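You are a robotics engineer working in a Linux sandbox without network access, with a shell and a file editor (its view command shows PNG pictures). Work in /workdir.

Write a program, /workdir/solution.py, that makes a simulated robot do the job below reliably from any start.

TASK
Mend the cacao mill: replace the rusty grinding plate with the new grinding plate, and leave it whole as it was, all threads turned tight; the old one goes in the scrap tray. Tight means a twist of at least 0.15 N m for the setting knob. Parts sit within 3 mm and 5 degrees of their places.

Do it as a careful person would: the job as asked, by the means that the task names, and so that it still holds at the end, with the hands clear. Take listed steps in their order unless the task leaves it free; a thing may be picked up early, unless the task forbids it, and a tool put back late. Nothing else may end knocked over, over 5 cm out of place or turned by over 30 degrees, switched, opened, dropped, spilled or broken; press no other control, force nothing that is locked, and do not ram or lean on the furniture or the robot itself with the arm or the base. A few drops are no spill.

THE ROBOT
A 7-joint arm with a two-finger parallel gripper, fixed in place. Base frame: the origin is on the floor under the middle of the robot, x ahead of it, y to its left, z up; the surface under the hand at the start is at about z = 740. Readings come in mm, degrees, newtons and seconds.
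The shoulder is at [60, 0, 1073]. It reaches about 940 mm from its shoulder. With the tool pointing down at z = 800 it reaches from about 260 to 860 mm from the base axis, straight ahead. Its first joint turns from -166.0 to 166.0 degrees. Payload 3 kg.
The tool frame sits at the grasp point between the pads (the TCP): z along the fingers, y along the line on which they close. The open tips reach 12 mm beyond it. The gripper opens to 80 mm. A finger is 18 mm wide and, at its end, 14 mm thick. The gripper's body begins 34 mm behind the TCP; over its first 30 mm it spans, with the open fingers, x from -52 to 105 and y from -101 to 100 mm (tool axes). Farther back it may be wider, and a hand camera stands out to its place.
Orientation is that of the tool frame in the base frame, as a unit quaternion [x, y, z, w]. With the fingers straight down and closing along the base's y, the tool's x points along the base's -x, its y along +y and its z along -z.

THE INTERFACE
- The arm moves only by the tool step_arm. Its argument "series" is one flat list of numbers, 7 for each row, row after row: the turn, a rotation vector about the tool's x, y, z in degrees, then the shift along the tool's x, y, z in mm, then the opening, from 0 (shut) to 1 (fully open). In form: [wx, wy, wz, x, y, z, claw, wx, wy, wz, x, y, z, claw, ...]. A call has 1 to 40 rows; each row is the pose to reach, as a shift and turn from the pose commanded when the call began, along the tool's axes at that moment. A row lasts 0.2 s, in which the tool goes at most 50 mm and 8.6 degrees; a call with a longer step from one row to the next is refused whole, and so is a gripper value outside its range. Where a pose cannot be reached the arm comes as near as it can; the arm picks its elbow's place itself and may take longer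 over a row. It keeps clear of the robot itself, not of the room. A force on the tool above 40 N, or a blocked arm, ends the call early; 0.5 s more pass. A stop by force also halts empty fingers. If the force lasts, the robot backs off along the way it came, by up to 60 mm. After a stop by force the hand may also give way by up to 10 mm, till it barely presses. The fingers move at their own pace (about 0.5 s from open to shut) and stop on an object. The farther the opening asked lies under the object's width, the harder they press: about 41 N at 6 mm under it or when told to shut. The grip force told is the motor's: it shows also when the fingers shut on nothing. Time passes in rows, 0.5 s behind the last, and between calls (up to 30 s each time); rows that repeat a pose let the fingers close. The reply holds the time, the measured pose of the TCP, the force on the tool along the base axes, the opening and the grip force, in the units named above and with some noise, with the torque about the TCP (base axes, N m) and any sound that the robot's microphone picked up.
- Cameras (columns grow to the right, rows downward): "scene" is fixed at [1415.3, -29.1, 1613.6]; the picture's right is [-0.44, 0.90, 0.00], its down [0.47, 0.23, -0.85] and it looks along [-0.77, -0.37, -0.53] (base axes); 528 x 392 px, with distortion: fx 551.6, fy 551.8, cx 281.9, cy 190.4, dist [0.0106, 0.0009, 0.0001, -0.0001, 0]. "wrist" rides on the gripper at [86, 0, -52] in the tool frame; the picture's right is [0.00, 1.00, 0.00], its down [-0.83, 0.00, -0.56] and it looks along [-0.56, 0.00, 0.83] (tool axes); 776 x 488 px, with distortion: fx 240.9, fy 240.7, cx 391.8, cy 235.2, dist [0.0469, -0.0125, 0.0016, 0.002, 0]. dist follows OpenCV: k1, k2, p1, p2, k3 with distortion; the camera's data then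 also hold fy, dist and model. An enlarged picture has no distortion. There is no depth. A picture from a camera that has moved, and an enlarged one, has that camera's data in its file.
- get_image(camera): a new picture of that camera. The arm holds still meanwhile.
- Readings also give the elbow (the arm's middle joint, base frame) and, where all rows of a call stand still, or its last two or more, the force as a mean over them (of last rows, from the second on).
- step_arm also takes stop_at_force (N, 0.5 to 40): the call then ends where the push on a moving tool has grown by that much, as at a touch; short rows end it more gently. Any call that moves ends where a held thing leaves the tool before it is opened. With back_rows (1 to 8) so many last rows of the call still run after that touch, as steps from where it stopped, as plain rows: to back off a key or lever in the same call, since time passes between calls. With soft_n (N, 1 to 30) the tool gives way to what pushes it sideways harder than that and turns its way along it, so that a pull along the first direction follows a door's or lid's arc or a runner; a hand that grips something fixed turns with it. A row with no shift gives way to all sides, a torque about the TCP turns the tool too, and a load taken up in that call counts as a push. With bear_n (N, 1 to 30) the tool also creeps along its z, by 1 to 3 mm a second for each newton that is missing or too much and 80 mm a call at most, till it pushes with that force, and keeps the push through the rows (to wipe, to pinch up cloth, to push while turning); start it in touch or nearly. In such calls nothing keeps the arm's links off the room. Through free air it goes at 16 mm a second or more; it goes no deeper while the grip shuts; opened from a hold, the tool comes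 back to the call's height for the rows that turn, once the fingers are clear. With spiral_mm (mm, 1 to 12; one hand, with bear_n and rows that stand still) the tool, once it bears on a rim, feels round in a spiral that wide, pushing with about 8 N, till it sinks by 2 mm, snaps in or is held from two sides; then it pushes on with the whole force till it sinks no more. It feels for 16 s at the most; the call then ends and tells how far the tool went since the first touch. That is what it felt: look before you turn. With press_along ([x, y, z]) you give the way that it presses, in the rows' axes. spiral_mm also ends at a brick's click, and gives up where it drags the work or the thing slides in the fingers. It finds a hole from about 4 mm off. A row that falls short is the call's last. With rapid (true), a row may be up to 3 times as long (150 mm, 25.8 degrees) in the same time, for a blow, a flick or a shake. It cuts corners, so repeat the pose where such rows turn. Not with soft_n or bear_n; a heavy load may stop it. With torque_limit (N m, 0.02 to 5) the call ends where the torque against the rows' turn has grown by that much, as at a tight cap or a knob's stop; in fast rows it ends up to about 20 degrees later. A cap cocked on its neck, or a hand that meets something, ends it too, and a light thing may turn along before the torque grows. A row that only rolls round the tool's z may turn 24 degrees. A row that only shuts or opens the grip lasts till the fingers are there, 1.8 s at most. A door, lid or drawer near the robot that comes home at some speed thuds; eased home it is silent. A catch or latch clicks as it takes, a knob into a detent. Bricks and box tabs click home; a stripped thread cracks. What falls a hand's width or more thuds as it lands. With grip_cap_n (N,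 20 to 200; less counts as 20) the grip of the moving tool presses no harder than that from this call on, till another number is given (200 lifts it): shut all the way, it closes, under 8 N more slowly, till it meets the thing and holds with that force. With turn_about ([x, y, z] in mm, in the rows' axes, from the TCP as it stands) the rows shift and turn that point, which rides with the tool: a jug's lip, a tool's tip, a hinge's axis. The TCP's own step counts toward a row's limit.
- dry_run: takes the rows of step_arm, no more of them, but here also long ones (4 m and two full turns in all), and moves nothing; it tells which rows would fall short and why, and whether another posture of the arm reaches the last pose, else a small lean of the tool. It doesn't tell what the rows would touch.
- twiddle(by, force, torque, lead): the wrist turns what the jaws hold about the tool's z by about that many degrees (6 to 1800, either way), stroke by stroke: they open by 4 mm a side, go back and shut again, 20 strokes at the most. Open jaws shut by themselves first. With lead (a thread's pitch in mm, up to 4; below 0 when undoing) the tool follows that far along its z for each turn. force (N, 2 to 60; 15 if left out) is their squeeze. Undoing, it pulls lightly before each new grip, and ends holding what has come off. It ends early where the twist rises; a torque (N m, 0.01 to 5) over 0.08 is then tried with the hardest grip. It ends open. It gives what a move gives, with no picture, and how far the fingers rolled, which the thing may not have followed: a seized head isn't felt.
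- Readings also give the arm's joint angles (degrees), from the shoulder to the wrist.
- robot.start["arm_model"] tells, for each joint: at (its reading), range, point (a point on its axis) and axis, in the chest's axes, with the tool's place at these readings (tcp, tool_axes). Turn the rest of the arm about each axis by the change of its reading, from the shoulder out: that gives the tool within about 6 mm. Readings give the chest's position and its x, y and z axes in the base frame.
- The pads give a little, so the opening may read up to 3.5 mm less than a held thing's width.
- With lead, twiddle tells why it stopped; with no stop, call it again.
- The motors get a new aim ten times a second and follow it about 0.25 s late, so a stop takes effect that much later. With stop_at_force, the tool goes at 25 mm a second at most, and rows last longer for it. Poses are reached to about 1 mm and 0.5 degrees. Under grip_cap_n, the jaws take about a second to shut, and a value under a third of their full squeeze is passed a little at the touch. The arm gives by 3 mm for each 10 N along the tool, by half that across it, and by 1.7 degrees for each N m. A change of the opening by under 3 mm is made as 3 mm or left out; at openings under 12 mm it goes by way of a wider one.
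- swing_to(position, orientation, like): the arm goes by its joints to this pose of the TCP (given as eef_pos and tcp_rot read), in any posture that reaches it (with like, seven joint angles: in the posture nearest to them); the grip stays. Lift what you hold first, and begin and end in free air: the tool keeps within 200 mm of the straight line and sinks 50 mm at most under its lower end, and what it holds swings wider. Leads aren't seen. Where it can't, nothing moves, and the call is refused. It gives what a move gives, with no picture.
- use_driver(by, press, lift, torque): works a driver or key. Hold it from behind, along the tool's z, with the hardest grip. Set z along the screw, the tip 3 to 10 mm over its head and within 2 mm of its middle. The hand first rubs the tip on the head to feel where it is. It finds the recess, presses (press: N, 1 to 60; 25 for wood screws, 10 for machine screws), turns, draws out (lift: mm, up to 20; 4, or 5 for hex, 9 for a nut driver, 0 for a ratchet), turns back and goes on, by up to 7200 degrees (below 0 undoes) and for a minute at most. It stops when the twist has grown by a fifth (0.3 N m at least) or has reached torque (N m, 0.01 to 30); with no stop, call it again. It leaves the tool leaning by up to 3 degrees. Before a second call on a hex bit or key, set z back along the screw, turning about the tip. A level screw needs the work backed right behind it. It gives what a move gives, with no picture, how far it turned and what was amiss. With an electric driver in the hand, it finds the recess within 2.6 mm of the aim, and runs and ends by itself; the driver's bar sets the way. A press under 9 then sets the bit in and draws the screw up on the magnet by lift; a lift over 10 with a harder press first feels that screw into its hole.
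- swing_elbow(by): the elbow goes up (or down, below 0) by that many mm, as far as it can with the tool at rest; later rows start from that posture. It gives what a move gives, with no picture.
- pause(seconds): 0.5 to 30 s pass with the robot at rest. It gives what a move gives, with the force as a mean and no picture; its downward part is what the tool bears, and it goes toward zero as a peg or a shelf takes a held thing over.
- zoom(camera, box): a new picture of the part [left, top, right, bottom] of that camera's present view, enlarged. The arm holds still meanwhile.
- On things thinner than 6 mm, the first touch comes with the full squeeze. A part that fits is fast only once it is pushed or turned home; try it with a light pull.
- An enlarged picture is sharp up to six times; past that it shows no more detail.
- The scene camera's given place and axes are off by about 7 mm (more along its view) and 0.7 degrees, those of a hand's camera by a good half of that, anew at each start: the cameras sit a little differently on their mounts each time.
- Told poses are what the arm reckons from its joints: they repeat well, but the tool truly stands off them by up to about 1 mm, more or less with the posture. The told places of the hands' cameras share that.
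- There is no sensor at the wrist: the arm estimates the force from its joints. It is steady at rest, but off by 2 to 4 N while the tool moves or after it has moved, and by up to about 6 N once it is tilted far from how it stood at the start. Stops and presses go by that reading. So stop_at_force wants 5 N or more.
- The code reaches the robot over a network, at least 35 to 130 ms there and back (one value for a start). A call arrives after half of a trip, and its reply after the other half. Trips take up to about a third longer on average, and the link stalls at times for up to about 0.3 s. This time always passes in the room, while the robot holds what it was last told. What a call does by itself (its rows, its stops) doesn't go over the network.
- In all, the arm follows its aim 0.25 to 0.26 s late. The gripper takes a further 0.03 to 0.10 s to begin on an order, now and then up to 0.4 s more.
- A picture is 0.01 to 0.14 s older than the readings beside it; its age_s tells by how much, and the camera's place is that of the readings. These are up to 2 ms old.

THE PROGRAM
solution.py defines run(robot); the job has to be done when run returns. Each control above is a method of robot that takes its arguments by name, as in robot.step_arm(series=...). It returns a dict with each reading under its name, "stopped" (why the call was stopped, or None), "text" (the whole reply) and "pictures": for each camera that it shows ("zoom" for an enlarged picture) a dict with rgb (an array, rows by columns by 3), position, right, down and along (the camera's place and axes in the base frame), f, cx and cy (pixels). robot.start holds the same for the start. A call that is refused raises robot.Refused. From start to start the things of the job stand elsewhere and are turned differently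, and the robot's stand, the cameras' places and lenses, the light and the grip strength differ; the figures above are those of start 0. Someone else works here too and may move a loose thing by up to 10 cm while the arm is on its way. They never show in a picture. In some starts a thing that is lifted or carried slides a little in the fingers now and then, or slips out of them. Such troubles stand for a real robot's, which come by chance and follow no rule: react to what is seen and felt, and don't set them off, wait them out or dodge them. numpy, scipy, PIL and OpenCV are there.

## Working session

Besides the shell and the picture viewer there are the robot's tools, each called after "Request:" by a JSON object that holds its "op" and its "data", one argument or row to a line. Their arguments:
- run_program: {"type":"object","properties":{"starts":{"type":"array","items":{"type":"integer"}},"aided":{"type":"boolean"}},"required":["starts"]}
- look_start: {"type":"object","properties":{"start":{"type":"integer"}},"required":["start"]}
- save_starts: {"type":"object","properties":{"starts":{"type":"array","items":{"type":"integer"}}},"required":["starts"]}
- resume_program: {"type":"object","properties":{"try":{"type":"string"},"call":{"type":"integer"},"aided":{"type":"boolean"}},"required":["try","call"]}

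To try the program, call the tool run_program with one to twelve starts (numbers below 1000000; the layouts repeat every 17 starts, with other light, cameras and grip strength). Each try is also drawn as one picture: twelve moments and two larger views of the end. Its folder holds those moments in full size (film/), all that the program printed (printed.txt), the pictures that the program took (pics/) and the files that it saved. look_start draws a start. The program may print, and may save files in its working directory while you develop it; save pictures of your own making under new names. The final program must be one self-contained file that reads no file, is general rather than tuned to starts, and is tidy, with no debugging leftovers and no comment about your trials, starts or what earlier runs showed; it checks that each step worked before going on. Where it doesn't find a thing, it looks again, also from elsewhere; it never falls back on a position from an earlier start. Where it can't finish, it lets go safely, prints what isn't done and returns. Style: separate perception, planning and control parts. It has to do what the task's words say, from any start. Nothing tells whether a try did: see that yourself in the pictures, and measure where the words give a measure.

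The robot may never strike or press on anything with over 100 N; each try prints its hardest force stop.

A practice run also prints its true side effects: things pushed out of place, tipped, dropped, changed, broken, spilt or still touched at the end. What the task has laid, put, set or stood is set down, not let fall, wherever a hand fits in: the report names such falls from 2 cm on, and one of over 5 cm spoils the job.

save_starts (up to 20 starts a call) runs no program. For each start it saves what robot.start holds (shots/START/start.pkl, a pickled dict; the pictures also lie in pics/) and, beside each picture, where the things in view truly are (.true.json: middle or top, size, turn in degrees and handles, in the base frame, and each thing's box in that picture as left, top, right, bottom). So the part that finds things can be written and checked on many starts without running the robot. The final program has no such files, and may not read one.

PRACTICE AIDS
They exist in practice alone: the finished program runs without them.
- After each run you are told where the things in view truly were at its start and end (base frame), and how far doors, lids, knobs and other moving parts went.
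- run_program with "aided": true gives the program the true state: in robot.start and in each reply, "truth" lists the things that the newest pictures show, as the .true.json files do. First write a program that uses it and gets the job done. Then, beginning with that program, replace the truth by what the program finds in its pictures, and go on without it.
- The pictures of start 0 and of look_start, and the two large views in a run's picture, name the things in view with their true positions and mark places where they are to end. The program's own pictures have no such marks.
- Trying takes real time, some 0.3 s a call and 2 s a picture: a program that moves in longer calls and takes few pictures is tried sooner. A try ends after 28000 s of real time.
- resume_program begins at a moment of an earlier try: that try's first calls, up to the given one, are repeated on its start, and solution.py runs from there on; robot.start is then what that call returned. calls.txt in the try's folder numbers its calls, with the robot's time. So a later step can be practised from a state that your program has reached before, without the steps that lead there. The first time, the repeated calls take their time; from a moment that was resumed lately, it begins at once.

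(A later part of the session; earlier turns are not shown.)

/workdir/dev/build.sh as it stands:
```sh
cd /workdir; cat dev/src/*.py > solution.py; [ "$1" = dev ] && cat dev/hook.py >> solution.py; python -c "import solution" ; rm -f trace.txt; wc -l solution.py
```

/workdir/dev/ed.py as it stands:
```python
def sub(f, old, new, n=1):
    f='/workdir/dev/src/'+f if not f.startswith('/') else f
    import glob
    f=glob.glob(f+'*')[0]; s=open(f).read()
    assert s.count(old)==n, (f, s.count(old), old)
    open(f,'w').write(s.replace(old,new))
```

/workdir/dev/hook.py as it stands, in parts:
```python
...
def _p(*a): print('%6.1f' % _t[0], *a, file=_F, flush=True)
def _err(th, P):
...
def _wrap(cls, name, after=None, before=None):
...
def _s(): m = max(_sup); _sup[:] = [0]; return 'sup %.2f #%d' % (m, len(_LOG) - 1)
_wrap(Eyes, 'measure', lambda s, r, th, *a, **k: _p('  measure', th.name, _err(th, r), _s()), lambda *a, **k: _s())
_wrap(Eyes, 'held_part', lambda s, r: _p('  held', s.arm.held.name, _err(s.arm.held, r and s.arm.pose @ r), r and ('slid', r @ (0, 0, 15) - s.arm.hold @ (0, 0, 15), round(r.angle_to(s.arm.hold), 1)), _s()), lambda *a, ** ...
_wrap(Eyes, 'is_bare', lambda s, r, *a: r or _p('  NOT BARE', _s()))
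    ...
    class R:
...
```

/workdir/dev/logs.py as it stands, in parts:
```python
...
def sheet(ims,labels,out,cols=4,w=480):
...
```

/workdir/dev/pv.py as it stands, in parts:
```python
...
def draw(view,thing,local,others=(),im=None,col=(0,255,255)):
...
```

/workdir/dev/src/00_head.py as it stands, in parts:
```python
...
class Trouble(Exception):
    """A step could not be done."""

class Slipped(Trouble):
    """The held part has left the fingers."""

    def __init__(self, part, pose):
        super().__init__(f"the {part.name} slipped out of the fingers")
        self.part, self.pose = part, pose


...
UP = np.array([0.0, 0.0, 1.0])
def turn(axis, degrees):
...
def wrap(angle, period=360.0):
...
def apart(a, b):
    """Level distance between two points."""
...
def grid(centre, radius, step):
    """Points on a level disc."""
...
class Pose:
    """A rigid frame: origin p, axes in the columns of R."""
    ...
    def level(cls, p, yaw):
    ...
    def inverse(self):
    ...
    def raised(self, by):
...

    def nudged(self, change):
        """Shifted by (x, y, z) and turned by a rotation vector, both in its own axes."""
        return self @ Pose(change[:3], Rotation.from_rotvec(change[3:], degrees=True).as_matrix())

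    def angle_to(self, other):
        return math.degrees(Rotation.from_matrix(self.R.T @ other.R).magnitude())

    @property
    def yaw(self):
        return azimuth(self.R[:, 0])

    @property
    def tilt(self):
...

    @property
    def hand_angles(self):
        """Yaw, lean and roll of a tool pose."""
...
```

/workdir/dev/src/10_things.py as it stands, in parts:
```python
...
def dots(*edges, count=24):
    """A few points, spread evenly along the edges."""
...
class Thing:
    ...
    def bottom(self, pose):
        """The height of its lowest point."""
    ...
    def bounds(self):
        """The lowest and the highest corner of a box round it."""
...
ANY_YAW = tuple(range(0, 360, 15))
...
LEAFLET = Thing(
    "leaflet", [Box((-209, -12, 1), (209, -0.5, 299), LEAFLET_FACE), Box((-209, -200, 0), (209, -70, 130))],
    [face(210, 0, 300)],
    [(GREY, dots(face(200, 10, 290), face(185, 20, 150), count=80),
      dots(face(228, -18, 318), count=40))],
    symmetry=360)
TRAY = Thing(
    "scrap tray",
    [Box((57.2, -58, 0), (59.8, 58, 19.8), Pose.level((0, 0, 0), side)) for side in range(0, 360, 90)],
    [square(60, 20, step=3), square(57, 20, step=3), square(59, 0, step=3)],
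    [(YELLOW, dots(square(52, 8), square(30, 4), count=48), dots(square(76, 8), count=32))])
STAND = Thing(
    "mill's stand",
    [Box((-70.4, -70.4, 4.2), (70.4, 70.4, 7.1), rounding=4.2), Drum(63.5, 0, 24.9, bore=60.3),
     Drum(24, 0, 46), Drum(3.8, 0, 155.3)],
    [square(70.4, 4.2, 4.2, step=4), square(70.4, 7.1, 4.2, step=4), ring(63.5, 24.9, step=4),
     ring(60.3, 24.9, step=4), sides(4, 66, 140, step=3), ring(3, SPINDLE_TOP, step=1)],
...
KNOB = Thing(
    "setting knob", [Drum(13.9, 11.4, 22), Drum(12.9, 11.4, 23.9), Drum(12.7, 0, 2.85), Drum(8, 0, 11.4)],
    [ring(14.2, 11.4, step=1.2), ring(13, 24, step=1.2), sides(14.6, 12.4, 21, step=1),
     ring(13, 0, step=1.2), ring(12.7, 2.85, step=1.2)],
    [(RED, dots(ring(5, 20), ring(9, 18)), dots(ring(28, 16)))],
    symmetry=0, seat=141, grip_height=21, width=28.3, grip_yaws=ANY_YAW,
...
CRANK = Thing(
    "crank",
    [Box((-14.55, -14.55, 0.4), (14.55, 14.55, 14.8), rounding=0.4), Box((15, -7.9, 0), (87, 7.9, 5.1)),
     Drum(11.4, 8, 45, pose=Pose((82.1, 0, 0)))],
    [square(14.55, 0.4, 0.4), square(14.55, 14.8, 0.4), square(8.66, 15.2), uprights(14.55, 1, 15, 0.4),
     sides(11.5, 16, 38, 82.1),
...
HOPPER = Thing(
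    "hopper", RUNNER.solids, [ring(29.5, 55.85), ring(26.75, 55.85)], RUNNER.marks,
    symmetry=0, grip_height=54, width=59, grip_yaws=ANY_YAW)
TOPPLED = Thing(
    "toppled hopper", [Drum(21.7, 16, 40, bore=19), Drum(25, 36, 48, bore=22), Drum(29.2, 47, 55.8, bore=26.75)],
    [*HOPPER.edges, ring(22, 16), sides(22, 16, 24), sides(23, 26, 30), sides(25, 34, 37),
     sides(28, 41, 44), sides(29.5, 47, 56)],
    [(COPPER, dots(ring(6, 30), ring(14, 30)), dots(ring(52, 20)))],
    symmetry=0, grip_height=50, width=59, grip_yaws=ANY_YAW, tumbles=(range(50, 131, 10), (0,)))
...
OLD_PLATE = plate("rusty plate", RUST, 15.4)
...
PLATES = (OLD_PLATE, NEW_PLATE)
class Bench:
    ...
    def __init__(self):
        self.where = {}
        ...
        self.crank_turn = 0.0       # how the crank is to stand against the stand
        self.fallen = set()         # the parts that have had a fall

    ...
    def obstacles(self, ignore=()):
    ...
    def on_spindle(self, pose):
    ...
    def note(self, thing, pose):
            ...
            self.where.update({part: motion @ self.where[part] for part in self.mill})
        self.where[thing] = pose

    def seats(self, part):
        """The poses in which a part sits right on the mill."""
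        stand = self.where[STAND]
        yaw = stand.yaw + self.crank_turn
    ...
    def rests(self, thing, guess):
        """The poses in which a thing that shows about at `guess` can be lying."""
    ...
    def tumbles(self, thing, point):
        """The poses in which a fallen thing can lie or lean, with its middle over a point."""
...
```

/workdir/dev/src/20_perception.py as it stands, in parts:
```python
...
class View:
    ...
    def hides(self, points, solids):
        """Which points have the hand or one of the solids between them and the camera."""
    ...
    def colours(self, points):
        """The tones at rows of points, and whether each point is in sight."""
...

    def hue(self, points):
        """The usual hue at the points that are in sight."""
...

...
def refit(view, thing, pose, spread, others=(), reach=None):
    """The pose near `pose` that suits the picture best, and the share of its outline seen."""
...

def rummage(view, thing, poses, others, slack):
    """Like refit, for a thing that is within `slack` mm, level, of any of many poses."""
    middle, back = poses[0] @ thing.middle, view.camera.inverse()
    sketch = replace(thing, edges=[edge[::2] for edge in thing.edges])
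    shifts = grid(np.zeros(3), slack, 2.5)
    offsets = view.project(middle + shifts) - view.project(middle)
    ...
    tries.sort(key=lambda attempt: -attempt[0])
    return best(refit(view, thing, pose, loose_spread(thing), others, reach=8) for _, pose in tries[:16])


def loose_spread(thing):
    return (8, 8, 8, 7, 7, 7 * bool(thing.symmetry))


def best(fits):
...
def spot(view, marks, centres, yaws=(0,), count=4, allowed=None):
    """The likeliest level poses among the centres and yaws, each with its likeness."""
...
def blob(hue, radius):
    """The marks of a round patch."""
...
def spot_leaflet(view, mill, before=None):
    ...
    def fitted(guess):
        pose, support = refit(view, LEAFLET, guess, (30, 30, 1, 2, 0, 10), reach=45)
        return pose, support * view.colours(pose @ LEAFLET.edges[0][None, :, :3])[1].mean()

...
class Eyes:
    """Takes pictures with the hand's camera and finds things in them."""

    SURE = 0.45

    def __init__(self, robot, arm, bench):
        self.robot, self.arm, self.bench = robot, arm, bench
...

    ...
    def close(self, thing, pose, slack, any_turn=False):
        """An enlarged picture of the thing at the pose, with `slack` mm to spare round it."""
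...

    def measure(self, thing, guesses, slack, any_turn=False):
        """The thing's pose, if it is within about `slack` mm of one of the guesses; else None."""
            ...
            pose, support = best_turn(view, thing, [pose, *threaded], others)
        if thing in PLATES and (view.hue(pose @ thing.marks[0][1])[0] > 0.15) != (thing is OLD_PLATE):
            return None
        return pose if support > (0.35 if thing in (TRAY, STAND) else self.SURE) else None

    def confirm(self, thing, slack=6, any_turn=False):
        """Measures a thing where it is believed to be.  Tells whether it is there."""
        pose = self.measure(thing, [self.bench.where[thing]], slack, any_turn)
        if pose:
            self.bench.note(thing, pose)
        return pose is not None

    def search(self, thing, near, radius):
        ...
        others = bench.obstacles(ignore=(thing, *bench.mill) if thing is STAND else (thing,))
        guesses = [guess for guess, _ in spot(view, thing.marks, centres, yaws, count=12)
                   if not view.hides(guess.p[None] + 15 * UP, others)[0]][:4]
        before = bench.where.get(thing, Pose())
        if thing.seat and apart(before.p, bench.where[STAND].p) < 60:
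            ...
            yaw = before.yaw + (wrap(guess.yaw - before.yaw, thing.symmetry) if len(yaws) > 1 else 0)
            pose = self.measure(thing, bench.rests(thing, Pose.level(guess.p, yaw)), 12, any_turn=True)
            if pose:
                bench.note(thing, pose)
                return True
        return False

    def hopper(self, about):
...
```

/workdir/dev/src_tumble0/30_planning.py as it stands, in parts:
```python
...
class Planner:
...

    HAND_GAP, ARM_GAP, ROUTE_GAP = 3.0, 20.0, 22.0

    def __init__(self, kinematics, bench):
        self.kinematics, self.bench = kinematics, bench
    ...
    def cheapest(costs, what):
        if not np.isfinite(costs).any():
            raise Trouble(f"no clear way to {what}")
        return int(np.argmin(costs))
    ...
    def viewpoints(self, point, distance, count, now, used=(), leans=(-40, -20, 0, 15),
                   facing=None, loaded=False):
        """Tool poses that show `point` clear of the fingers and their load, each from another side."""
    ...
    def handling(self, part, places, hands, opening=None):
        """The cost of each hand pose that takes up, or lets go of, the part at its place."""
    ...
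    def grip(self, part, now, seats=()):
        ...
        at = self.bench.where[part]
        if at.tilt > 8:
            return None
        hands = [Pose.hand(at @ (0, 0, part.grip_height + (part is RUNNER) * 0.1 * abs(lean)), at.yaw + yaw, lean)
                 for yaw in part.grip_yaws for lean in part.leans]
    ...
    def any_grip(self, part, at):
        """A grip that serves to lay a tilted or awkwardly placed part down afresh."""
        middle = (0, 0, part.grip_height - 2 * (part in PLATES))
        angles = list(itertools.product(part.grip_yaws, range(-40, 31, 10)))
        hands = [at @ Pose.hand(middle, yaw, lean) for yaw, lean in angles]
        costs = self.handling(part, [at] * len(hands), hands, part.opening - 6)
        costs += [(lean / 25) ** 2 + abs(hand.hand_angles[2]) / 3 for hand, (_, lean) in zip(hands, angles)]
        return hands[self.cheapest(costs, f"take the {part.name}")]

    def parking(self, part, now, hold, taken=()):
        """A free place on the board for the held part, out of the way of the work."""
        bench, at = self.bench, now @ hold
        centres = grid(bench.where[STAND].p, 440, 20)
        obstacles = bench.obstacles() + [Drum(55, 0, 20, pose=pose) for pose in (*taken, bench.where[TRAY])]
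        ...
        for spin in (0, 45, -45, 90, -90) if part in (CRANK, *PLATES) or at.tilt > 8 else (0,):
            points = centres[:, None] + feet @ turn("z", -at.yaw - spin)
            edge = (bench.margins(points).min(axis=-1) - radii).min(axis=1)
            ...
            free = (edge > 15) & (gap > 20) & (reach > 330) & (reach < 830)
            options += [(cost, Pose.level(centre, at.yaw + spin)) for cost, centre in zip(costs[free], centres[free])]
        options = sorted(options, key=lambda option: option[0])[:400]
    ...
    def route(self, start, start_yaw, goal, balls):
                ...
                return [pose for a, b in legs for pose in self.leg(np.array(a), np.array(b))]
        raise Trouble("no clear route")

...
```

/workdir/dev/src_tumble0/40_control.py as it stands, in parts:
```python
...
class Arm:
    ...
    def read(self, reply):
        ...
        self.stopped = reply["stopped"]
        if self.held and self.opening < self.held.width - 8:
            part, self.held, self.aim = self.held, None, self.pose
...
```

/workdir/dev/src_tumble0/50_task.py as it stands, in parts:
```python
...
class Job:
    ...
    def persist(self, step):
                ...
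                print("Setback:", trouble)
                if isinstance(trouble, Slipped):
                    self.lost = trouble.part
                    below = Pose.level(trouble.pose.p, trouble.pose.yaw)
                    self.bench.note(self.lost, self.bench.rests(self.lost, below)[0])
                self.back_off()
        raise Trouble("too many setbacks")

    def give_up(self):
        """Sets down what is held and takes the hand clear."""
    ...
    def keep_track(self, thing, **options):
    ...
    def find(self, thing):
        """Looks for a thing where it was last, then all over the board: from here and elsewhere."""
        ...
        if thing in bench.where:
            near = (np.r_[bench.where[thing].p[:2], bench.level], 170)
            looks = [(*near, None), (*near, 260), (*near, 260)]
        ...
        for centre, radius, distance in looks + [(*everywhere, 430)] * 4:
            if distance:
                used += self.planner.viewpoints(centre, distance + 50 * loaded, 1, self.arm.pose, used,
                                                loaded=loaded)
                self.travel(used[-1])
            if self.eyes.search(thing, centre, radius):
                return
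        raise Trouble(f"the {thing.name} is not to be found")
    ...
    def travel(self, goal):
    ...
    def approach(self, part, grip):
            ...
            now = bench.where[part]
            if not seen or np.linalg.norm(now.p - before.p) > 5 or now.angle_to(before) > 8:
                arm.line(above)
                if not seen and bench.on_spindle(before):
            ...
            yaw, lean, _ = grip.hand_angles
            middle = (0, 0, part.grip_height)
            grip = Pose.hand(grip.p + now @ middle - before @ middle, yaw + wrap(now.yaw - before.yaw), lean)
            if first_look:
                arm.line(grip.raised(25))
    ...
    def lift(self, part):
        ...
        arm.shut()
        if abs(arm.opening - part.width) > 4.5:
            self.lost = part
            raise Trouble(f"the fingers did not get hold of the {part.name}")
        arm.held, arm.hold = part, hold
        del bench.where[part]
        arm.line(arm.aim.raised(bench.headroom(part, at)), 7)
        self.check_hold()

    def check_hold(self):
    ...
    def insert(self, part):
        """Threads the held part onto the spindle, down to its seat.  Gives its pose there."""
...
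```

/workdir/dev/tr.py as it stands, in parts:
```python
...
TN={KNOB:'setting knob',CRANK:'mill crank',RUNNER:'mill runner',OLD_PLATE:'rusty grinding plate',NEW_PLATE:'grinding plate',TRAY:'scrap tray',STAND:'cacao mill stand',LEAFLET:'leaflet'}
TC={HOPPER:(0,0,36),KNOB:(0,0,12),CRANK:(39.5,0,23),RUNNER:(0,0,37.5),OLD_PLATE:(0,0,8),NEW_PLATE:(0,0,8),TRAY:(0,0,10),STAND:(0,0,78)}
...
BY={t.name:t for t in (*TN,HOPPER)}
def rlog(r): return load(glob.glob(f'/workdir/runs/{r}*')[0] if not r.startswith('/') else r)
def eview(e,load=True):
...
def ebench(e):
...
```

View /tmp/a.png

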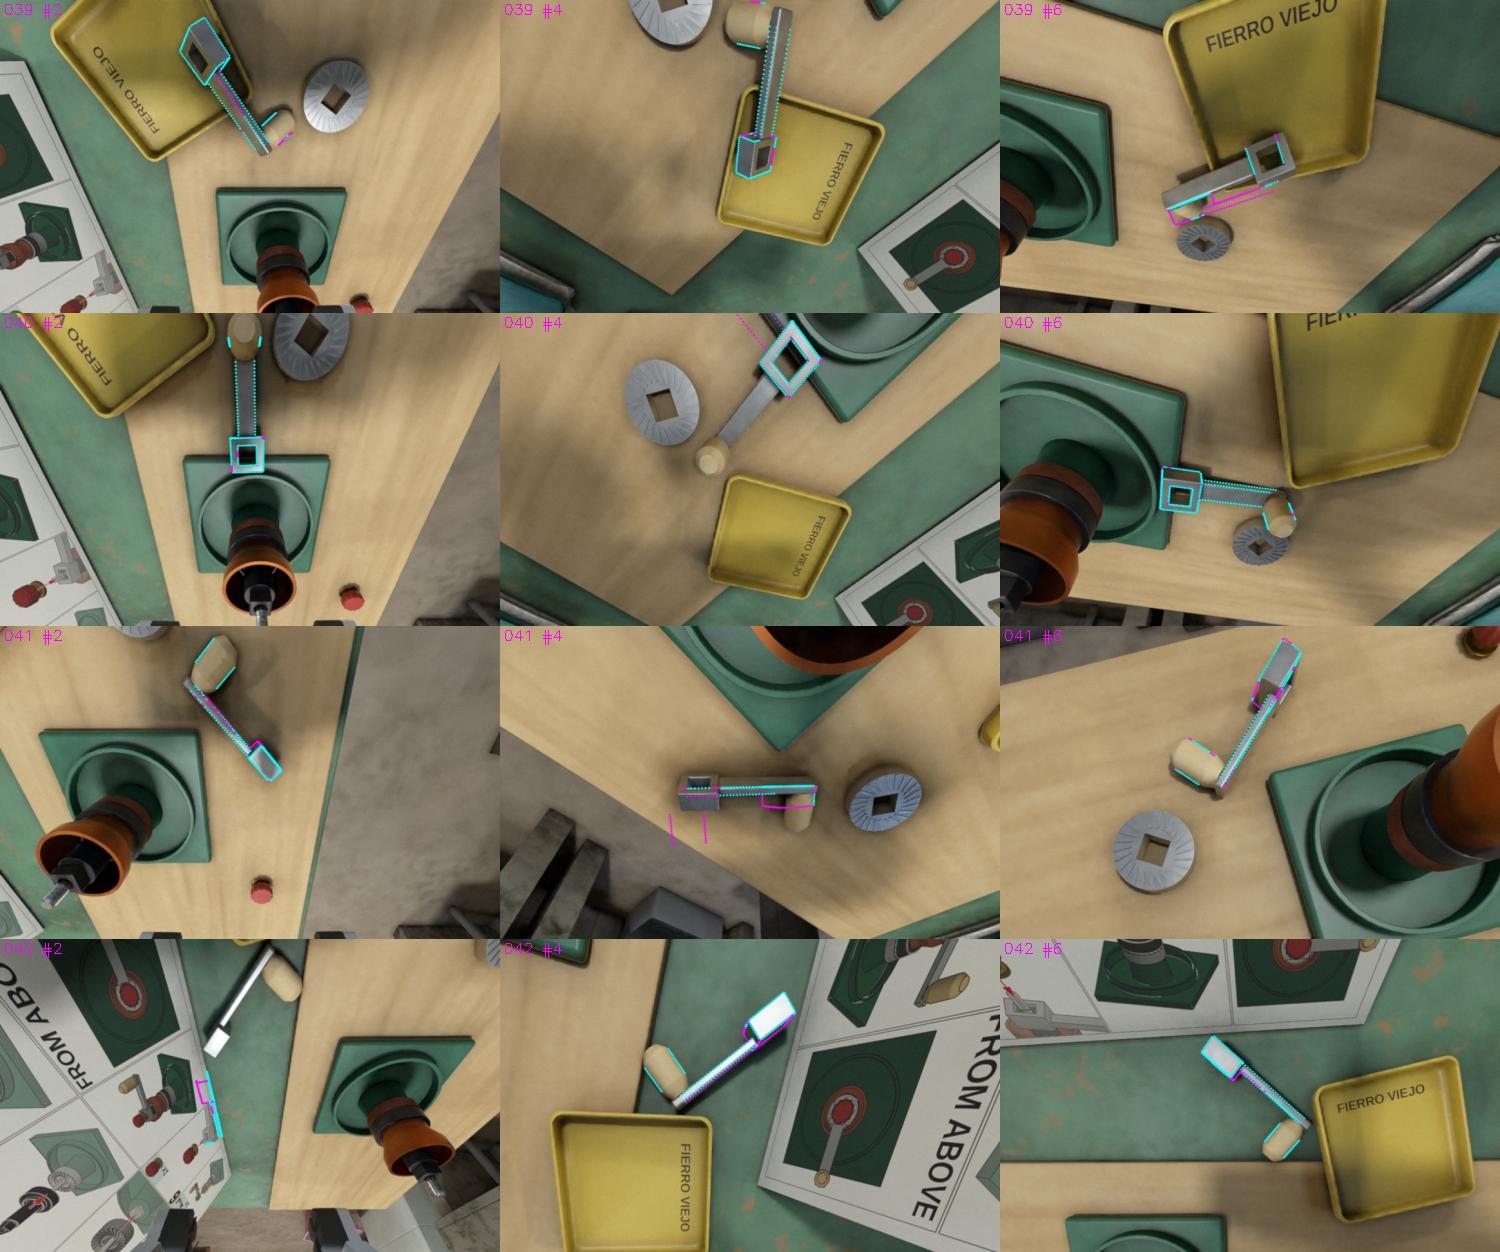

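```bash
cd /workdir; cat > /tmp/e2.py <<'E'
import sys; sys.path.insert(0,'/workdir/dev')
from ed import sub
sub('10','''    @property
    def middle(self):
        """The point half way up its axis."""
        return self.bounds[1, 2] / 2 * UP
''','''    @property
    def middle(self):
        return self.bounds.mean(axis=0)
''')
sub('10','''# the parts that have had a fall''','''# the parts that may be lying anyhow''')
sub('20','''    def hue(self, points):''','''    def share_seen(self, points, solids=()):
        return (self.colours(points[None])[1][0] & ~self.hides(points, solids)).mean()

    def hue(self, points):''')
sub('20','''        return pose, support * view.colours(pose @ LEAFLET.edges[0][None, :, :3])[1].mean()''',
'''        return pose, support * view.share_seen(pose @ dots(*LEAFLET.edges, count=100))''')
sub('20','''def rummage(view, thing, poses, others, slack):
    """Like refit, for a thing that is within `slack` mm, level, of any of many poses."""''',
'''def refit_loosely(view, thing, pose, others):
    """Like refit, for a thing that may lie anyhow.  What is out of sight counts against it."""
    pose, support = refit(view, thing, pose, (8, 8, 8, 7, 7, 7 * bool(thing.symmetry)), others, reach=9)
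    return pose, support * min(1, 0.25 + view.share_seen(pose @ dots(*thing.edges, count=60), others))


def rummage(view, thing, poses, others):
    """Like refit_loosely, for a thing that lies near any of many poses."""''')
sub('20','''    shifts = grid(np.zeros(3), slack, 2.5)''','''    shifts = grid(np.zeros(3), 12 + 0.4 * np.ptp(thing.bounds[:, 0]), 2.5)''')
sub('20','''    return best(refit(view, thing, pose, loose_spread(thing), others, reach=8) for _, pose in tries[:16])


def loose_spread(thing):
    return (8, 8, 8, 7, 7, 7 * bool(thing.symmetry))
''','''    return best(refit_loosely(view, thing, pose, others) for _, pose in tries[:16])
''')
sub('20','''    SURE = 0.45

''','''    SURE, VERY_SURE = 0.45, 0.55

''')
sub('20','''    def measure(self, thing, guesses, slack, any_turn=False):''','''    def accept(self, view, thing, pose, support, least):
        """The pose, if enough of the outline shows, and on a plate the right colour; else None."""
        if thing in PLATES and (view.hue(pose @ thing.marks[0][1])[0] > 0.15) != (thing is OLD_PLATE):
            return None
        return pose if support > (0.35 if thing in (TRAY, STAND) else least) else None

    def measure(self, thing, guesses, slack, any_turn=False, least=SURE):''')
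sub('20','''        if thing in PLATES and (view.hue(pose @ thing.marks[0][1])[0] > 0.15) != (thing is OLD_PLATE):
            return None
        return pose if support > (0.35 if thing in (TRAY, STAND) else self.SURE) else None

    def confirm(self, thing, slack=6, any_turn=False):
        """Measures a thing where it is believed to be.  Tells whether it is there."""
        pose = self.measure(thing, [self.bench.where[thing]], slack, any_turn)
        if pose:
            self.bench.note(thing, pose)
        return pose is not None
''','''        return self.accept(view, thing, pose, support, least)

    def measure_fallen(self, part, guess, any_way=False):
        """The pose of a fallen part that lies about as guessed, or any way round there; or None."""
        bench, view = self.bench, self.close(part, guess, 30 if any_way else 10, any_way)
        others = bench.obstacles(ignore=(part,))
        if any_way:
            fit = rummage(view, part, bench.tumbles(part, guess.p), others)
            return self.accept(view, part, *fit, self.VERY_SURE)
        return self.accept(view, part, *refit_loosely(view, part, guess, others), self.SURE)

    def confirm(self, thing, slack=6, any_turn=False):
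        """Measures a thing where it is believed to be.  Tells whether it is there."""
        guess = self.bench.where[thing]
        if thing in self.bench.fallen:
            return self.note(thing, self.measure_fallen(thing, guess))
        return self.note(thing, self.measure(thing, [guess], slack, any_turn))

    def note(self, thing, pose):
        if pose:
            self.bench.note(thing, pose)
        return pose is not None
''')
sub('20','''        guesses = [guess for guess, _ in spot(view, thing.marks, centres, yaws, count=12)
                   if not view.hides(guess.p[None] + 15 * UP, others)[0]][:4]
        before =''','''
        def likely(marks, yaws=(0,)):
            return [guess for guess, _ in spot(view, marks, centres, yaws, count=12)
                    if not view.hides(guess.p[None] + 15 * UP, others)[0]]

        guesses, fallen = likely(thing.marks, yaws)[:4], thing in bench.fallen
        before =''')
sub('20','''            pose = self.measure(thing, bench.rests(thing, Pose.level(guess.p, yaw)), 12, any_turn=True)
            if pose:
                bench.note(thing, pose)
                return True
        return False
''','''            rests = bench.rests(thing, Pose.level(guess.p, yaw))
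            least = self.VERY_SURE if fallen and not bench.on_spindle(guess) else self.SURE
            if self.note(thing, self.measure(thing, rests, 12, any_turn=True, least=least)):
                return True
        return fallen and any(self.note(thing, self.measure_fallen(thing, guess, any_way=True))
                              for patch in thing.blobs for guess in likely(blob(*patch))[:2])
''')
sub('10','''        self.where[thing] = pose

''','''        self.where[thing] = pose
        if self.on_spindle(pose):
            self.fallen.discard(thing)

''')
# planning
sub('30','''    HAND_GAP, ARM_GAP, ROUTE_GAP = 3.0, 20.0, 22.0
''','''    HAND_GAP, ARM_GAP, ROUTE_GAP = 3.0, 20.0, 22.0
    LEANS = (-45, 30)       # how far the hand can lean when it is low over the board
''')
sub('30','''        if at.tilt > 8:
            return None
''','''        if at.tilt > 8 or part in self.bench.fallen:
            return None
''')
sub('30','''        """A grip that serves to lay a tilted or awkwardly placed part down afresh."""
        middle = (0, 0, part.grip_height - 2 * (part in PLATES))
        angles = list(itertools.product(part.grip_yaws, range(-40, 31, 10)))
        hands = [at @ Pose.hand(middle, yaw, lean) for yaw, lean in angles]
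        costs = self.handling(part, [at] * len(hands), hands, part.opening - 6)
        costs += [(lean / 25) ** 2 + abs(hand.hand_angles[2]) / 3 for hand, (_, lean) in zip(hands, angles)]
        return hands[self.cheapest(costs, f"take the {part.name}")]
''','''        """A grip that serves to lay a fallen, tilted or awkwardly placed part down afresh."""
        places = [((0, 0, part.grip_height - 2 * (part in PLATES)), part.grip_yaws, 0)]
        places += [(handle, ANY_YAW, 2) for handle in part.handles]
        hands, costs = [], []
        for (point, yaws, cost), lean in itertools.product(places, range(-180, 180, 5)):
            for hand in (at @ Pose.hand(point, yaw, lean) for yaw in yaws):
                yaw, slant, roll = hand.hand_angles
                if self.LEANS[0] <= slant <= self.LEANS[1] and abs(roll) < 15:
                    hands.append(self.off_the_floor(Pose.hand(hand.p, yaw, slant), part.bottom(at)))
                    costs.append(cost + math.hypot(1, lean / 10) + abs(roll) / 3)
        if hands:
            costs += self.handling(part, [at] * len(hands), hands, part.opening - 6)
        return hands[self.cheapest(costs, f"take the {part.name}")]

    @staticmethod
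    def off_the_floor(hand, floor):
        """The hand, raised if its fingertips would otherwise touch the floor."""
        tips = hand @ [(-9, 0, 12), (9, 0, 12)]
        return hand.raised(max(0, floor + 1.5 - tips[:, 2].min()))

    def attitude(self, part, hold):
        """The most upright pose that the hand can give the held part on a level top at z = 0."""
        lean = math.degrees(math.atan2(-hold.R[0, 2], -hold.R[2, 2]))
        pose = Pose(R=hold.R.T @ turn("y", lean - np.clip(lean, *self.LEANS)) @ hold.R)
        return pose.raised(-part.bottom(pose))
''')
sub('30','''        bench, at = self.bench, now @ hold
        centres =''','''        bench, at, attitude = self.bench, now @ hold, self.attitude(part, hold)
        yaw = now.hand_angles[0] - (attitude @ hold.inverse()).hand_angles[0]
        centres =''')
sub('30','''turn("z", -at.yaw - spin)''','''turn("z", -yaw - spin)''')
sub('30','''            options += [(cost, Pose.level(centre, at.yaw + spin)) for cost, centre in zip(costs[free], centres[free])]''',
'''            options += [(cost, Pose.level(centre, yaw + spin) @ attitude)
                        for cost, centre in zip(costs[free], centres[free])]''')
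sub('40','''self.opening < self.held.width - 8:''','''self.opening < 0.6 * self.held.width:''')
# task
sub('50','''                if isinstance(trouble, Slipped):
                    self.lost = trouble.part
                    below = Pose.level(trouble.pose.p, trouble.pose.yaw)
                    self.bench.note(self.lost, self.bench.rests(self.lost, below)[0])
''','''                if isinstance(trouble, Slipped):
                    self.lose(trouble.part, trouble.pose)
''')
sub('50','''    def give_up(self):''','''    def lose(self, part, pose):
        """Notes that a part has left the fingers at a pose, and has to be looked for."""
        self.bench.note(part, self.bench.rests(part, Pose.level(pose.p, pose.yaw))[0])
        self.bench.fallen.add(part)
        self.lost = part

    def give_up(self):''')
sub('50','''            if distance:
                used += self.planner.viewpoints(centre, distance + 50 * loaded, 1, self.arm.pose, used,
                                                loaded=loaded)
                self.travel(used[-1])
''','''            if distance:
                with contextlib.suppress(NoWay):
                    used += self.planner.viewpoints(centre, distance + 50 * loaded, 1, self.arm.pose,
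                                                    used, loaded=loaded)
                    self.travel(used[-1])
''')
sub('50','''self.bench.where[thing].p[:2], bench.level], 170)''','''XX''',0)
sub('50','''bench.level], 170)''','''bench.level], 230 if thing in bench.fallen else 170)''')
sub('00','''class Slipped(Trouble):''','''class NoWay(Trouble):
    """No motion that is in reach and clear was found."""


class Slipped(Trouble):''')
sub('30','''raise Trouble(f"no clear way to {what}")''','''raise NoWay(f"no clear way to {what}")''')
sub('30','''raise Trouble("no clear route")''','''raise NoWay("no clear route")''')
sub('50','''            if not seen or np.linalg.norm(now.p - before.p) > 5 or now.angle_to(before) > 8:
''','''            motion = now @ before.inverse()
            if not seen or np.linalg.norm(motion @ grip.p - grip.p) > 5 or now.angle_to(before) > 8:
''')
sub('50','''            middle = (0, 0, part.grip_height)
            grip = Pose.hand(grip.p + now @ middle - before @ middle, yaw + wrap(now.yaw - before.yaw), lean)
''','''            grip = Pose.hand(motion @ grip.p, yaw + motion.yaw, lean)
''')
sub('50','''        if abs(arm.opening - part.width) > 4.5:''','''        if not 0.7 * part.width < arm.opening < part.width + 4.5:''')
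sub('50','''        del bench.where[part]
''','''        del bench.where[part]
        bench.fallen.discard(part)
''')
sub('50','''        self.lost = part
        self.keep_track(part, any_turn=True)
        self.lost = None
''','''        self.lost = part
        if place.tilt > 8:
            self.lose(part, place)
        if place.tilt > 8 or not self.eyes.confirm(part, any_turn=True):
            self.find(part)
        self.lost = None
''')
E
python /tmp/e2.py; sh dev/build.sh dev
cat > dev/tfall.py <<'E'
from tr import *
import time
from multiprocessing import Pool
BY[LEAFLET.name]=LEAFLET
CASES={'035':KNOB,'036':KNOB,'037':KNOB,'038':KNOB,'039':CRANK,'040':CRANK,'041':CRANK,'042':CRANK,'043':OLD_PLATE,'045':OLD_PLATE}
ALL=dict(CASES,**{'032':TOPPLED,'033':TOPPLED,'034':TOPPLED})
TN[TOPPLED]='copper hopper'; TC[TOPPLED]=TC[HOPPER]
def one(a):
    r,k=a; th=ALL[r]; L=rlog(r); e=L[k]; w=L[k-1]; t=e['truth'][TN[th]]; c=np.array(t['centre'],float); b=ebench(e); others=b.obstacles()
    v=eview(w); G=[]
    for bl in th.blobs:
        G.append([(g,s) for g,s in spot(v,blob(*bl),grid(np.r_[b.where[STAND].p[:2],b.level],260,5),count=12) if not v.hides(g.p[None]+15*UP,others)[0]][:4])
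    g=min((g for gs in G for g,_ in gs),key=lambda g:apart(g.p,c)+30*b.on_spindle(g))
    up=None
    if th is not TOPPLED:
        ey=Eyes.__new__(Eyes); ey.bench=b; ey.close=lambda *a,**k: eview(e); ey.accept=lambda v,t,p,s,l:(round(s,2))
        gs=[x for x,_ in spot(v,th.marks,grid(np.r_[c[:2],b.level],60,5),range(0,360,10) if th is CRANK else (0,))][:1]
        up=[ey.measure(th,b.rests(th,x),12,any_turn=True) for x in gs]
    v=eview(e); t0=time.time()
    p,s=rummage(v,th,b.tumbles(th,g.p),others)
    ds=[[round(apart(g.p,c)) for g,s in gs] for gs in G]
    return f"{r} #{k} {th.name[:7]} up {up} spots {ds} err {(p@TC[th]-c).round()} tilt {p.tilt:.0f}/{t['tilt']} sup {s:.2f} {time.time()-t0:.0f}s", draw(v,th,v.camera.inverse()@p,others)
if __name__=='__main__':
    with Pool(2) as P: res=P.map(one,[(r,k) for r in (sys.argv[1:] or CASES) for k in (2,4,6)],1)
    print('\n'.join(r[0] for r in res)); sheet([r[1] for r in res],[r[0][:7] for r in res],'/tmp/a.png',3 if len(res)<13 else 6,500 if len(res)<13 else 300)
E
cd dev; OMP_NUM_THREADS=1 timeout 570 python tfall.py
```

```text
1974 solution.py
035 #2 setting up [0.11] spots [[397, 103, 123, 196], [4, 385, 320, 344]] err [-1.  0. -1.] tilt 174/180 sup 0.75 5s
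035 #4 setting up [0.07] spots [[250, 193, 372, 253], [3, 255, 178, 336]] err [-1.  0.  6.] tilt 178/180 sup 0.67 5s
035 #6 setting up [0.11] spots [[301, 251, 253, 129], [114, 8, 256, 78]] err [-0.  0. -2.] tilt 176/180 sup 0.77 4s
036 #2 setting up [0.45] spots [[5, 210, 89, 201], [246, 201, 229, 181]] err [-0.  0.  2.] tilt 6/0 sup 0.60 4s
036 #4 setting up [0.43] spots [[146, 270, 256, 280], [154, 163, 162, 257]] err [ -56. -150.  -26.] tilt 0/0 sup 0.00 1s
036 #6 setting up [0.4] spots [[5, 320, 203, 142], [242, 179, 163, 267]] err [ 1. -1.  3.] tilt 5/0 sup 0.66 4s
037 #2 setting up [0.26] spots [[4, 255, 118, 145], [268, 281, 196, 299]] err [ 0. -0.  0.] tilt 90/90 sup 0.68 5s
037 #4 setting up [0.26] spots [[10, 244, 185, 119], [227, 232, 355, 30]] err [ 0. -1.  0.] tilt 89/90 sup 0.60 4s
037 #6 setting up [0.23] spots [[6, 268, 289, 176], [13]] err [ 1. -1.  0.] tilt 87/90 sup 0.55 5s
038 #2 setting up [0.23] spots [[6, 133, 149, 153], [73, 158, 14, 74]] err [-0. -1. -0.] tilt 90/90 sup 0.62 5s
038 #4 setting up [0.25] spots [[6, 211, 220, 90], [117, 172, 139, 231]] err [-0. -1.  0.] tilt 89/90 sup 0.61 5s
038 #6 setting up [0.28] spots [[17, 215, 222, 235], [6, 112, 71, 90]] err [-0. -1.  1.] tilt 90/90 sup 0.56 5s
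039 #2 crank up [0.34] spots [[40, 87, 377, 438]] err [-23. -34.  36.] tilt 85/128 sup 0.59 31s
039 #4 crank up [0.27] spots [[47, 199, 88, 29]] err [-0.  1. -1.] tilt 129/128 sup 0.65 30s
039 #6 crank up [0.43] spots [[39, 375, 19, 414]] err [ 10. -14.  11.] tilt 35/128 sup 0.63 36s
040 #2 crank up [0.57] spots [[8, 308, 17, 220]] err [-0. -1. -1.] tilt 9/7 sup 0.72 33s
040 #4 crank up [0.64] spots [[8, 17, 220, 139]] err [ 0. -1. -6.] tilt 12/7 sup 0.66 35s
040 #6 crank up [0.53] spots [[3, 209, 22]] err [ 1. -1.  2.] tilt 7/7 sup 0.76 36s
041 #2 crank up [0.13] spots [[41, 316, 354, 74]] err [-1.  0. -1.] tilt 94/90 sup 0.61 38s
041 #4 crank up [0.28] spots [[41, 15, 232, 43]] err [-1.  1.  1.] tilt 85/90 sup 0.62 40s
041 #6 crank up [0.22] spots [[50, 301]] err [-2.  3.  0.] tilt 77/90 sup 0.57 29s
042 #2 crank up [0.17] spots [[428, 327, 110, 306]] err [114. -73.  17.] tilt 76/90 sup 0.60 39s
042 #4 crank up [0.3] spots [[62, 40, 160, 32]] err [2. 1. 1.] tilt 81/90 sup 0.69 41s
042 #6 crank up [0.14] spots [[58, 115, 40, 110]] err [ 1. -0. -2.] tilt 93/90 sup 0.71 40s
043 #2 rusty p up [0.59] spots [[8, 95, 78, 185]] err [-1. -0.  1.] tilt 13/13 sup 0.83 4s
043 #4 rusty p up [0.65] spots [[8, 133, 121, 151]] err [ 0. -0.  0.] tilt 12/13 sup 0.82 4s
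043 #6 rusty p up [0.63] spots [[7, 179, 164, 146]] err [-0. -1.  0.] tilt 13/13 sup 0.80 4s
045 #2 rusty p up [0.8] spots [[10, 21, 101, 101]] err [ 0. -0.  1.] tilt 3/0 sup 0.78 4s
045 #4 rusty p up [0.83] spots [[206, 208, 238, 207]] err [ -36. -218.   -0.] tilt 0/0 sup 0.00 0s
045 #6 rusty p up [0.76] spots [[9, 181, 154, 251]] err [ 0.  0. -0.] tilt 2/0 sup 0.79 4s
```

```bash
cd /workdir; python - <<'E'
import sys; sys.path.insert(0,'/workdir/dev')
from ed import sub
sub('/workdir/dev/hook.py','''_wrap(Eyes, 'held_part',''','''_wrap(Eyes, 'measure_fallen', lambda s, r, th, *a, **k: _p('  fallen', k, th.name, _err(th, r), _s()), lambda *a, **k: _s())
_wrap(Eyes, 'held_part',''')
E
python dev/inject.py "dict(run='021_start115',entry=32,steps=(2,3),drops=[('crank',0,35)])"
```

```text
1975 solution.py
```

Request:
{"op": "resume_program", "data": {
  "try": "runs/021_start115",
  "call": 120,
  "aided": true
}}

```text
start 115: the program ran to its end; ended at 2183 s after 422 calls; force stops 0; side effects: none; picture: runs/046_start115/film.png
truly, at the start (base frame, mm): grinding plate middle [438.0, -428.0, 760.0], turned -122.0 degrees; mill runner middle [605.0, -467.0, 851.0], turned -180.0 degrees; copper hopper middle [605.0, -467.0, 850.0], turned -180.0 degrees; mill crank middle [565.0, -467.0, 898.0], turned -180.0 degrees; setting knob middle [605.0, -467.0, 905.0], turned -180.0 degrees; rusty grinding plate middle [605.0, -467.0, 806.0], turned -180.0 degrees; scrap top [415.0, -580.0, 756.0], turned -151.0 degrees
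truly, at the end (base frame, mm): grinding plate middle [438.0, -428.0, 760.0], turned -122.0 degrees; mill runner middle [605.0, -467.0, 851.0], turned 180.0 degrees; copper hopper middle [605.0, -467.0, 850.0], turned 180.0 degrees; mill crank middle [510.0, -423.0, 773.0], turned -117.0 degrees; setting knob middle [724.0, -327.0, 764.0], turned 47.0 degrees; rusty grinding plate middle [605.0, -467.0, 806.0], turned -180.0 degrees; scrap top [415.0, -580.0, 756.0], turned -151.0 degrees; cacao mill stand middle [605.0, -467.0, 830.0], turned -180.0 degrees; cacao mill work board middle [605.0, -427.0, 746.0], turned -180.0 degrees; scrap tray middle [415.0, -580.0, 762.0], turned -151.0 degrees; leaflet middle [625.0, -791.0, 873.0], turned -177.0 degrees
Setback: the crank slipped out of the fingers
Setback: the crank could not be taken
Setback: the crank could not be taken
Setback: the crank could not be taken
Setback: no clear way to take the crank
Setback: no clear way to take the crank
Setback: no clear way to take the crank
Setback: no clear way to take the crank
Stopped: too many setbacks
Not done: take off the crank
```

```bash
cd /workdir; head -70 runs/046_start115/trace.txt | cut -c1-200; tail -30 runs/046_start115/trace.txt | cut -c1-200
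```

```text
 332.9 FETCH crank
 332.9 PARK 
 337.5 DROPPED crank [-20.3  27.7 163.8]
 339.1 TROUBLE ('the crank slipped out of the fingers',)
 339.1 BACK_OFF 
 342.2 FIND crank
 342.2   measure crank NONE true [510.0, -424.0, 773.0] yaw -117.0 tilt 90 sup 0.17 #1
 342.2   measure crank NONE true [510.0, -424.0, 773.0] yaw -117.0 tilt 90 sup 0.13 #2
 342.2   measure crank NONE true [510.0, -424.0, 773.0] yaw -117.0 tilt 90 sup 0.14 #3
 342.2   measure crank NONE true [510.0, -424.0, 773.0] yaw -117.0 tilt 90 sup 0.17 #4
 342.2   measure crank NONE true [510.0, -424.0, 773.0] yaw -117.0 tilt 90 sup 0.16 #5
 342.2   fallen {'any_way': True} crank err [ 0.1 -0.3 -0.4] yaw -0.7 tilt 97/90 sup 0.64 #6
 342.2 FETCH crank
 400.3   at [ 484.3 -457.8  819.8] [-29.   1.  -0.] q [-35.  34. -12. 111.  13.  34. -26.] gap 79
 400.3   fallen {} crank err [-0.8  0.1  0.3] yaw -0.8 tilt 90/90 sup 0.70 #7
 404.6   feel True [0.2 0.2 0.1] [-0.5  0.8  1.5]
 405.5   fallen {} crank NONE true [510.0, -423.0, 773.0] yaw -117.0 tilt 90 sup 0.71 #8
 407.5 FIND crank
 407.5   measure crank NONE true [510.0, -423.0, 773.0] yaw -117.0 tilt 90 sup 0.07 #10
 407.5   measure crank NONE true [510.0, -423.0, 773.0] yaw -117.0 tilt 90 sup 0.06 #11
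 407.5   measure crank NONE true [510.0, -423.0, 773.0] yaw -117.0 tilt 90 sup 0.13 #12
 407.5   measure crank NONE true [510.0, -423.0, 773.0] yaw -117.0 tilt 90 sup 0.13 #13
 407.5   fallen {'any_way': True} crank NONE true [510.0, -423.0, 773.0] yaw -117.0 tilt 90 sup 0.53 #14
 407.5   fallen {'any_way': True} crank NONE true [510.0, -423.0, 773.0] yaw -117.0 tilt 90 sup 0.55 #15
 481.4   at [ 544.5 -396.   947.1] [120.   0.   0.] q [ -52.   22.   13.  109.   -6.   50. -155.] gap 153
 481.4   measure crank NONE true [510.0, -423.0, 773.0] yaw -117.0 tilt 90 sup 0.20 #17
 481.4   measure crank NONE true [510.0, -423.0, 773.0] yaw -117.0 tilt 90 sup 0.14 #18
 481.4   measure crank NONE true [510.0, -423.0, 773.0] yaw -117.0 tilt 90 sup 0.15 #19
 481.4   measure crank NONE true [510.0, -423.0, 773.0] yaw -117.0 tilt 90 sup 0.15 #20
 481.4   fallen {'any_way': True} crank err [-4.1  0.6  2.6] yaw 0.1 tilt 73/90 sup 0.57 #21
 530.5   at [ 481.5 -456.1  821.9] [-22.   3.   0.] q [-37.  33. -10. 113.  13.  33. -34.] gap 86
 530.5   fallen {} crank err [-0.7 -1.  -0.1] yaw -0.5 tilt 90/90 sup 0.69 #22
 533.3   at [ 484.1 -457.8  822.2] [-27.   5.  -0.] q [-36.  33. -11. 114.  15.  30. -30.] gap 88
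 533.3   fallen {} crank err [-1.5 -0.7  0.2] yaw -1.1 tilt 90/90 sup 0.70 #23
 537.5   feel True [ 0.2 -0.   0.2] [-0.5  2.1 -2.6]
 538.5   fallen {} crank NONE true [510.0, -423.0, 773.0] yaw -117.0 tilt 90 sup 0.73 #24
 540.5 FIND crank
 540.5   measure crank NONE true [510.0, -423.0, 773.0] yaw -117.0 tilt 90 sup 0.06 #26
 540.5   measure crank NONE true [510.0, -423.0, 773.0] yaw -117.0 tilt 90 sup 0.10 #27
 540.5   measure crank NONE true [510.0, -423.0, 773.0] yaw -117.0 tilt 90 sup 0.08 #28
 540.5   measure crank NONE true [510.0, -423.0, 773.0] yaw -117.0 tilt 90 sup 0.14 #29
 540.5   fallen {'any_way': True} crank NONE true [510.0, -423.0, 773.0] yaw -117.0 tilt 90 sup 0.49 #30
 540.5   fallen {'any_way': True} crank NONE true [510.0, -423.0, 773.0] yaw -117.0 tilt 90 sup 0.80 #31
 613.7   at [ 544.  -395.9  947.1] [120.  -0.  -0.] q [ -52.   22.   14.  109.   -6.   50. -155.] gap 154
 613.7   measure crank NONE true [510.0, -423.0, 773.0] yaw -117.0 tilt 90 sup 0.24 #33
 613.7   measure crank NONE true [510.0, -423.0, 773.0] yaw -117.0 tilt 90 sup 0.15 #34
 613.7   measure crank NONE true [510.0, -423.0, 773.0] yaw -117.0 tilt 90 sup 0.14 #35
 613.7   measure crank NONE true [510.0, -423.0, 773.0] yaw -117.0 tilt 90 sup 0.09 #36
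 613.7   fallen {'any_way': True} crank err [-3.7  0.2  3.4] yaw 0.1 tilt 73/90 sup 0.58 #37
 662.9   at [ 481.2 -456.8  823. ] [-22.   3.   0.] q [-37.  33. -10. 113.  13.  33. -34.] gap 87
 662.9   fallen {} crank err [-0.7 -0.7 -0.2] yaw -0.6 tilt 90/90 sup 0.69 #38
 665.7   at [ 484.4 -457.7  822. ] [-28.   5.  -0.] q [-36.  33. -11. 114.  14.  30. -30.] gap 88
 665.7   fallen {} crank err [-1.2 -0.8  0.3] yaw -1.1 tilt 90/90 sup 0.71 #39
 670.0   feel True [ 0.2 -0.4  0.6] [-0.8  1.1  0.1]
 674.8   fallen {} crank NONE true [510.0, -423.0, 773.0] yaw -117.0 tilt 90 sup 0.71 #40
 676.8 FIND crank
 676.8   measure crank NONE true [510.0, -423.0, 773.0] yaw -117.0 tilt 90 sup 0.07 #42
 676.8   measure crank NONE true [510.0, -423.0, 773.0] yaw -117.0 tilt 90 sup 0.12 #43
 676.8   measure crank NONE true [510.0, -423.0, 773.0] yaw -117.0 tilt 90 sup 0.15 #44
 676.8   measure crank NONE true [510.0, -423.0, 773.0] yaw -117.0 tilt 90 sup 0.17 #45
 676.8   fallen {'any_way': True} crank NONE true [510.0, -423.0, 773.0] yaw -117.0 tilt 90 sup 0.50 #46
 676.8   fallen {'any_way': True} crank NONE true [510.0, -423.0, 773.0] yaw -117.0 tilt 90 sup 0.55 #47
 749.1   at [ 544.2 -396.4  947.2] [120.   0.   0.] q [ -52.   22.   14.  109.   -7.   50. -155.] gap 153
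 749.1   measure crank NONE true [510.0, -423.0, 773.0] yaw -117.0 tilt 90 sup 0.20 #49
 749.1   measure crank NONE true [510.0, -423.0, 773.0] yaw -117.0 tilt 90 sup 0.15 #50
 749.1   measure crank NONE true [510.0, -423.0, 773.0] yaw -117.0 tilt 90 sup 0.10 #51
 749.1   measure crank NONE true [510.0, -423.0, 773.0] yaw -117.0 tilt 90 sup 0.15 #52
 749.1   fallen {'any_way': True} crank err [-4.1  0.7  2.6] yaw 0.1 tilt 73/90 sup 0.58 #53
 797.4   at [ 481.4 -456.3  821.8] [-22.   3.   0.] q [-37.  33. -10. 113.  12.  33. -34.] gap 86
 797.4   fallen {} crank err [-0.5 -0.8 -0.3] yaw -0.5 tilt 90/90 sup 0.69 #54
2048.0   fallen {} crank err [-1.1 -0.9  0.3] yaw -1.1 tilt 90/90 sup 0.71 #215
2052.2   feel True [-0.1  0.1  0.1] [2.1 0.3 0.1]
2053.2   fallen {} crank NONE true [510.0, -423.0, 773.0] yaw -117.0 tilt 90 sup 0.71 #216
2055.2 FIND crank
2055.2   measure crank NONE true [510.0, -423.0, 773.0] yaw -117.0 tilt 90 sup 0.06 #218
2055.2   measure crank NONE true [510.0, -423.0, 773.0] yaw -117.0 tilt 90 sup 0.08 #219
2055.2   measure crank NONE true [510.0, -423.0, 773.0] yaw -117.0 tilt 90 sup 0.07 #220
2055.2   measure crank NONE true [510.0, -423.0, 773.0] yaw -117.0 tilt 90 sup 0.15 #221
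2055.2   fallen {'any_way': True} crank NONE true [510.0, -423.0, 773.0] yaw -117.0 tilt 90 sup 0.54 #222
2055.2   fallen {'any_way': True} crank NONE true [510.0, -423.0, 773.0] yaw -117.0 tilt 90 sup 0.56 #223
2128.2   at [ 544.4 -396.2  946.8] [120.   0.  -0.] q [ -61.   23.   23.  109.  -11.   51. -152.] gap 153
2128.2   measure crank NONE true [510.0, -423.0, 773.0] yaw -117.0 tilt 90 sup 0.23 #225
2128.2   measure crank NONE true [510.0, -423.0, 773.0] yaw -117.0 tilt 90 sup 0.13 #226
2128.2   measure crank NONE true [510.0, -423.0, 773.0] yaw -117.0 tilt 90 sup 0.16 #227
2128.2   measure crank NONE true [510.0, -423.0, 773.0] yaw -117.0 tilt 90 sup 0.16 #228
2128.2   fallen {'any_way': True} crank err [72.1 -3.6 17. ] yaw -74.8 tilt 108/90 sup 0.57 #229
2128.2 TROUBLE ('no clear way to take the crank',)
2128.2 BACK_OFF 
2172.7 FETCH crank
2172.7 TROUBLE ('no clear way to take the crank',)
2172.7 BACK_OFF 
2175.2 FETCH crank
2175.2 TROUBLE ('no clear way to take the crank',)
2175.2 BACK_OFF 
2177.7 FETCH crank
2177.7 TROUBLE ('no clear way to take the crank',)
2177.7 BACK_OFF 
2180.2 TROUBLE ('too many setbacks',)
2180.2 BACK_OFF 
2182.5 END 1618.232858367
```

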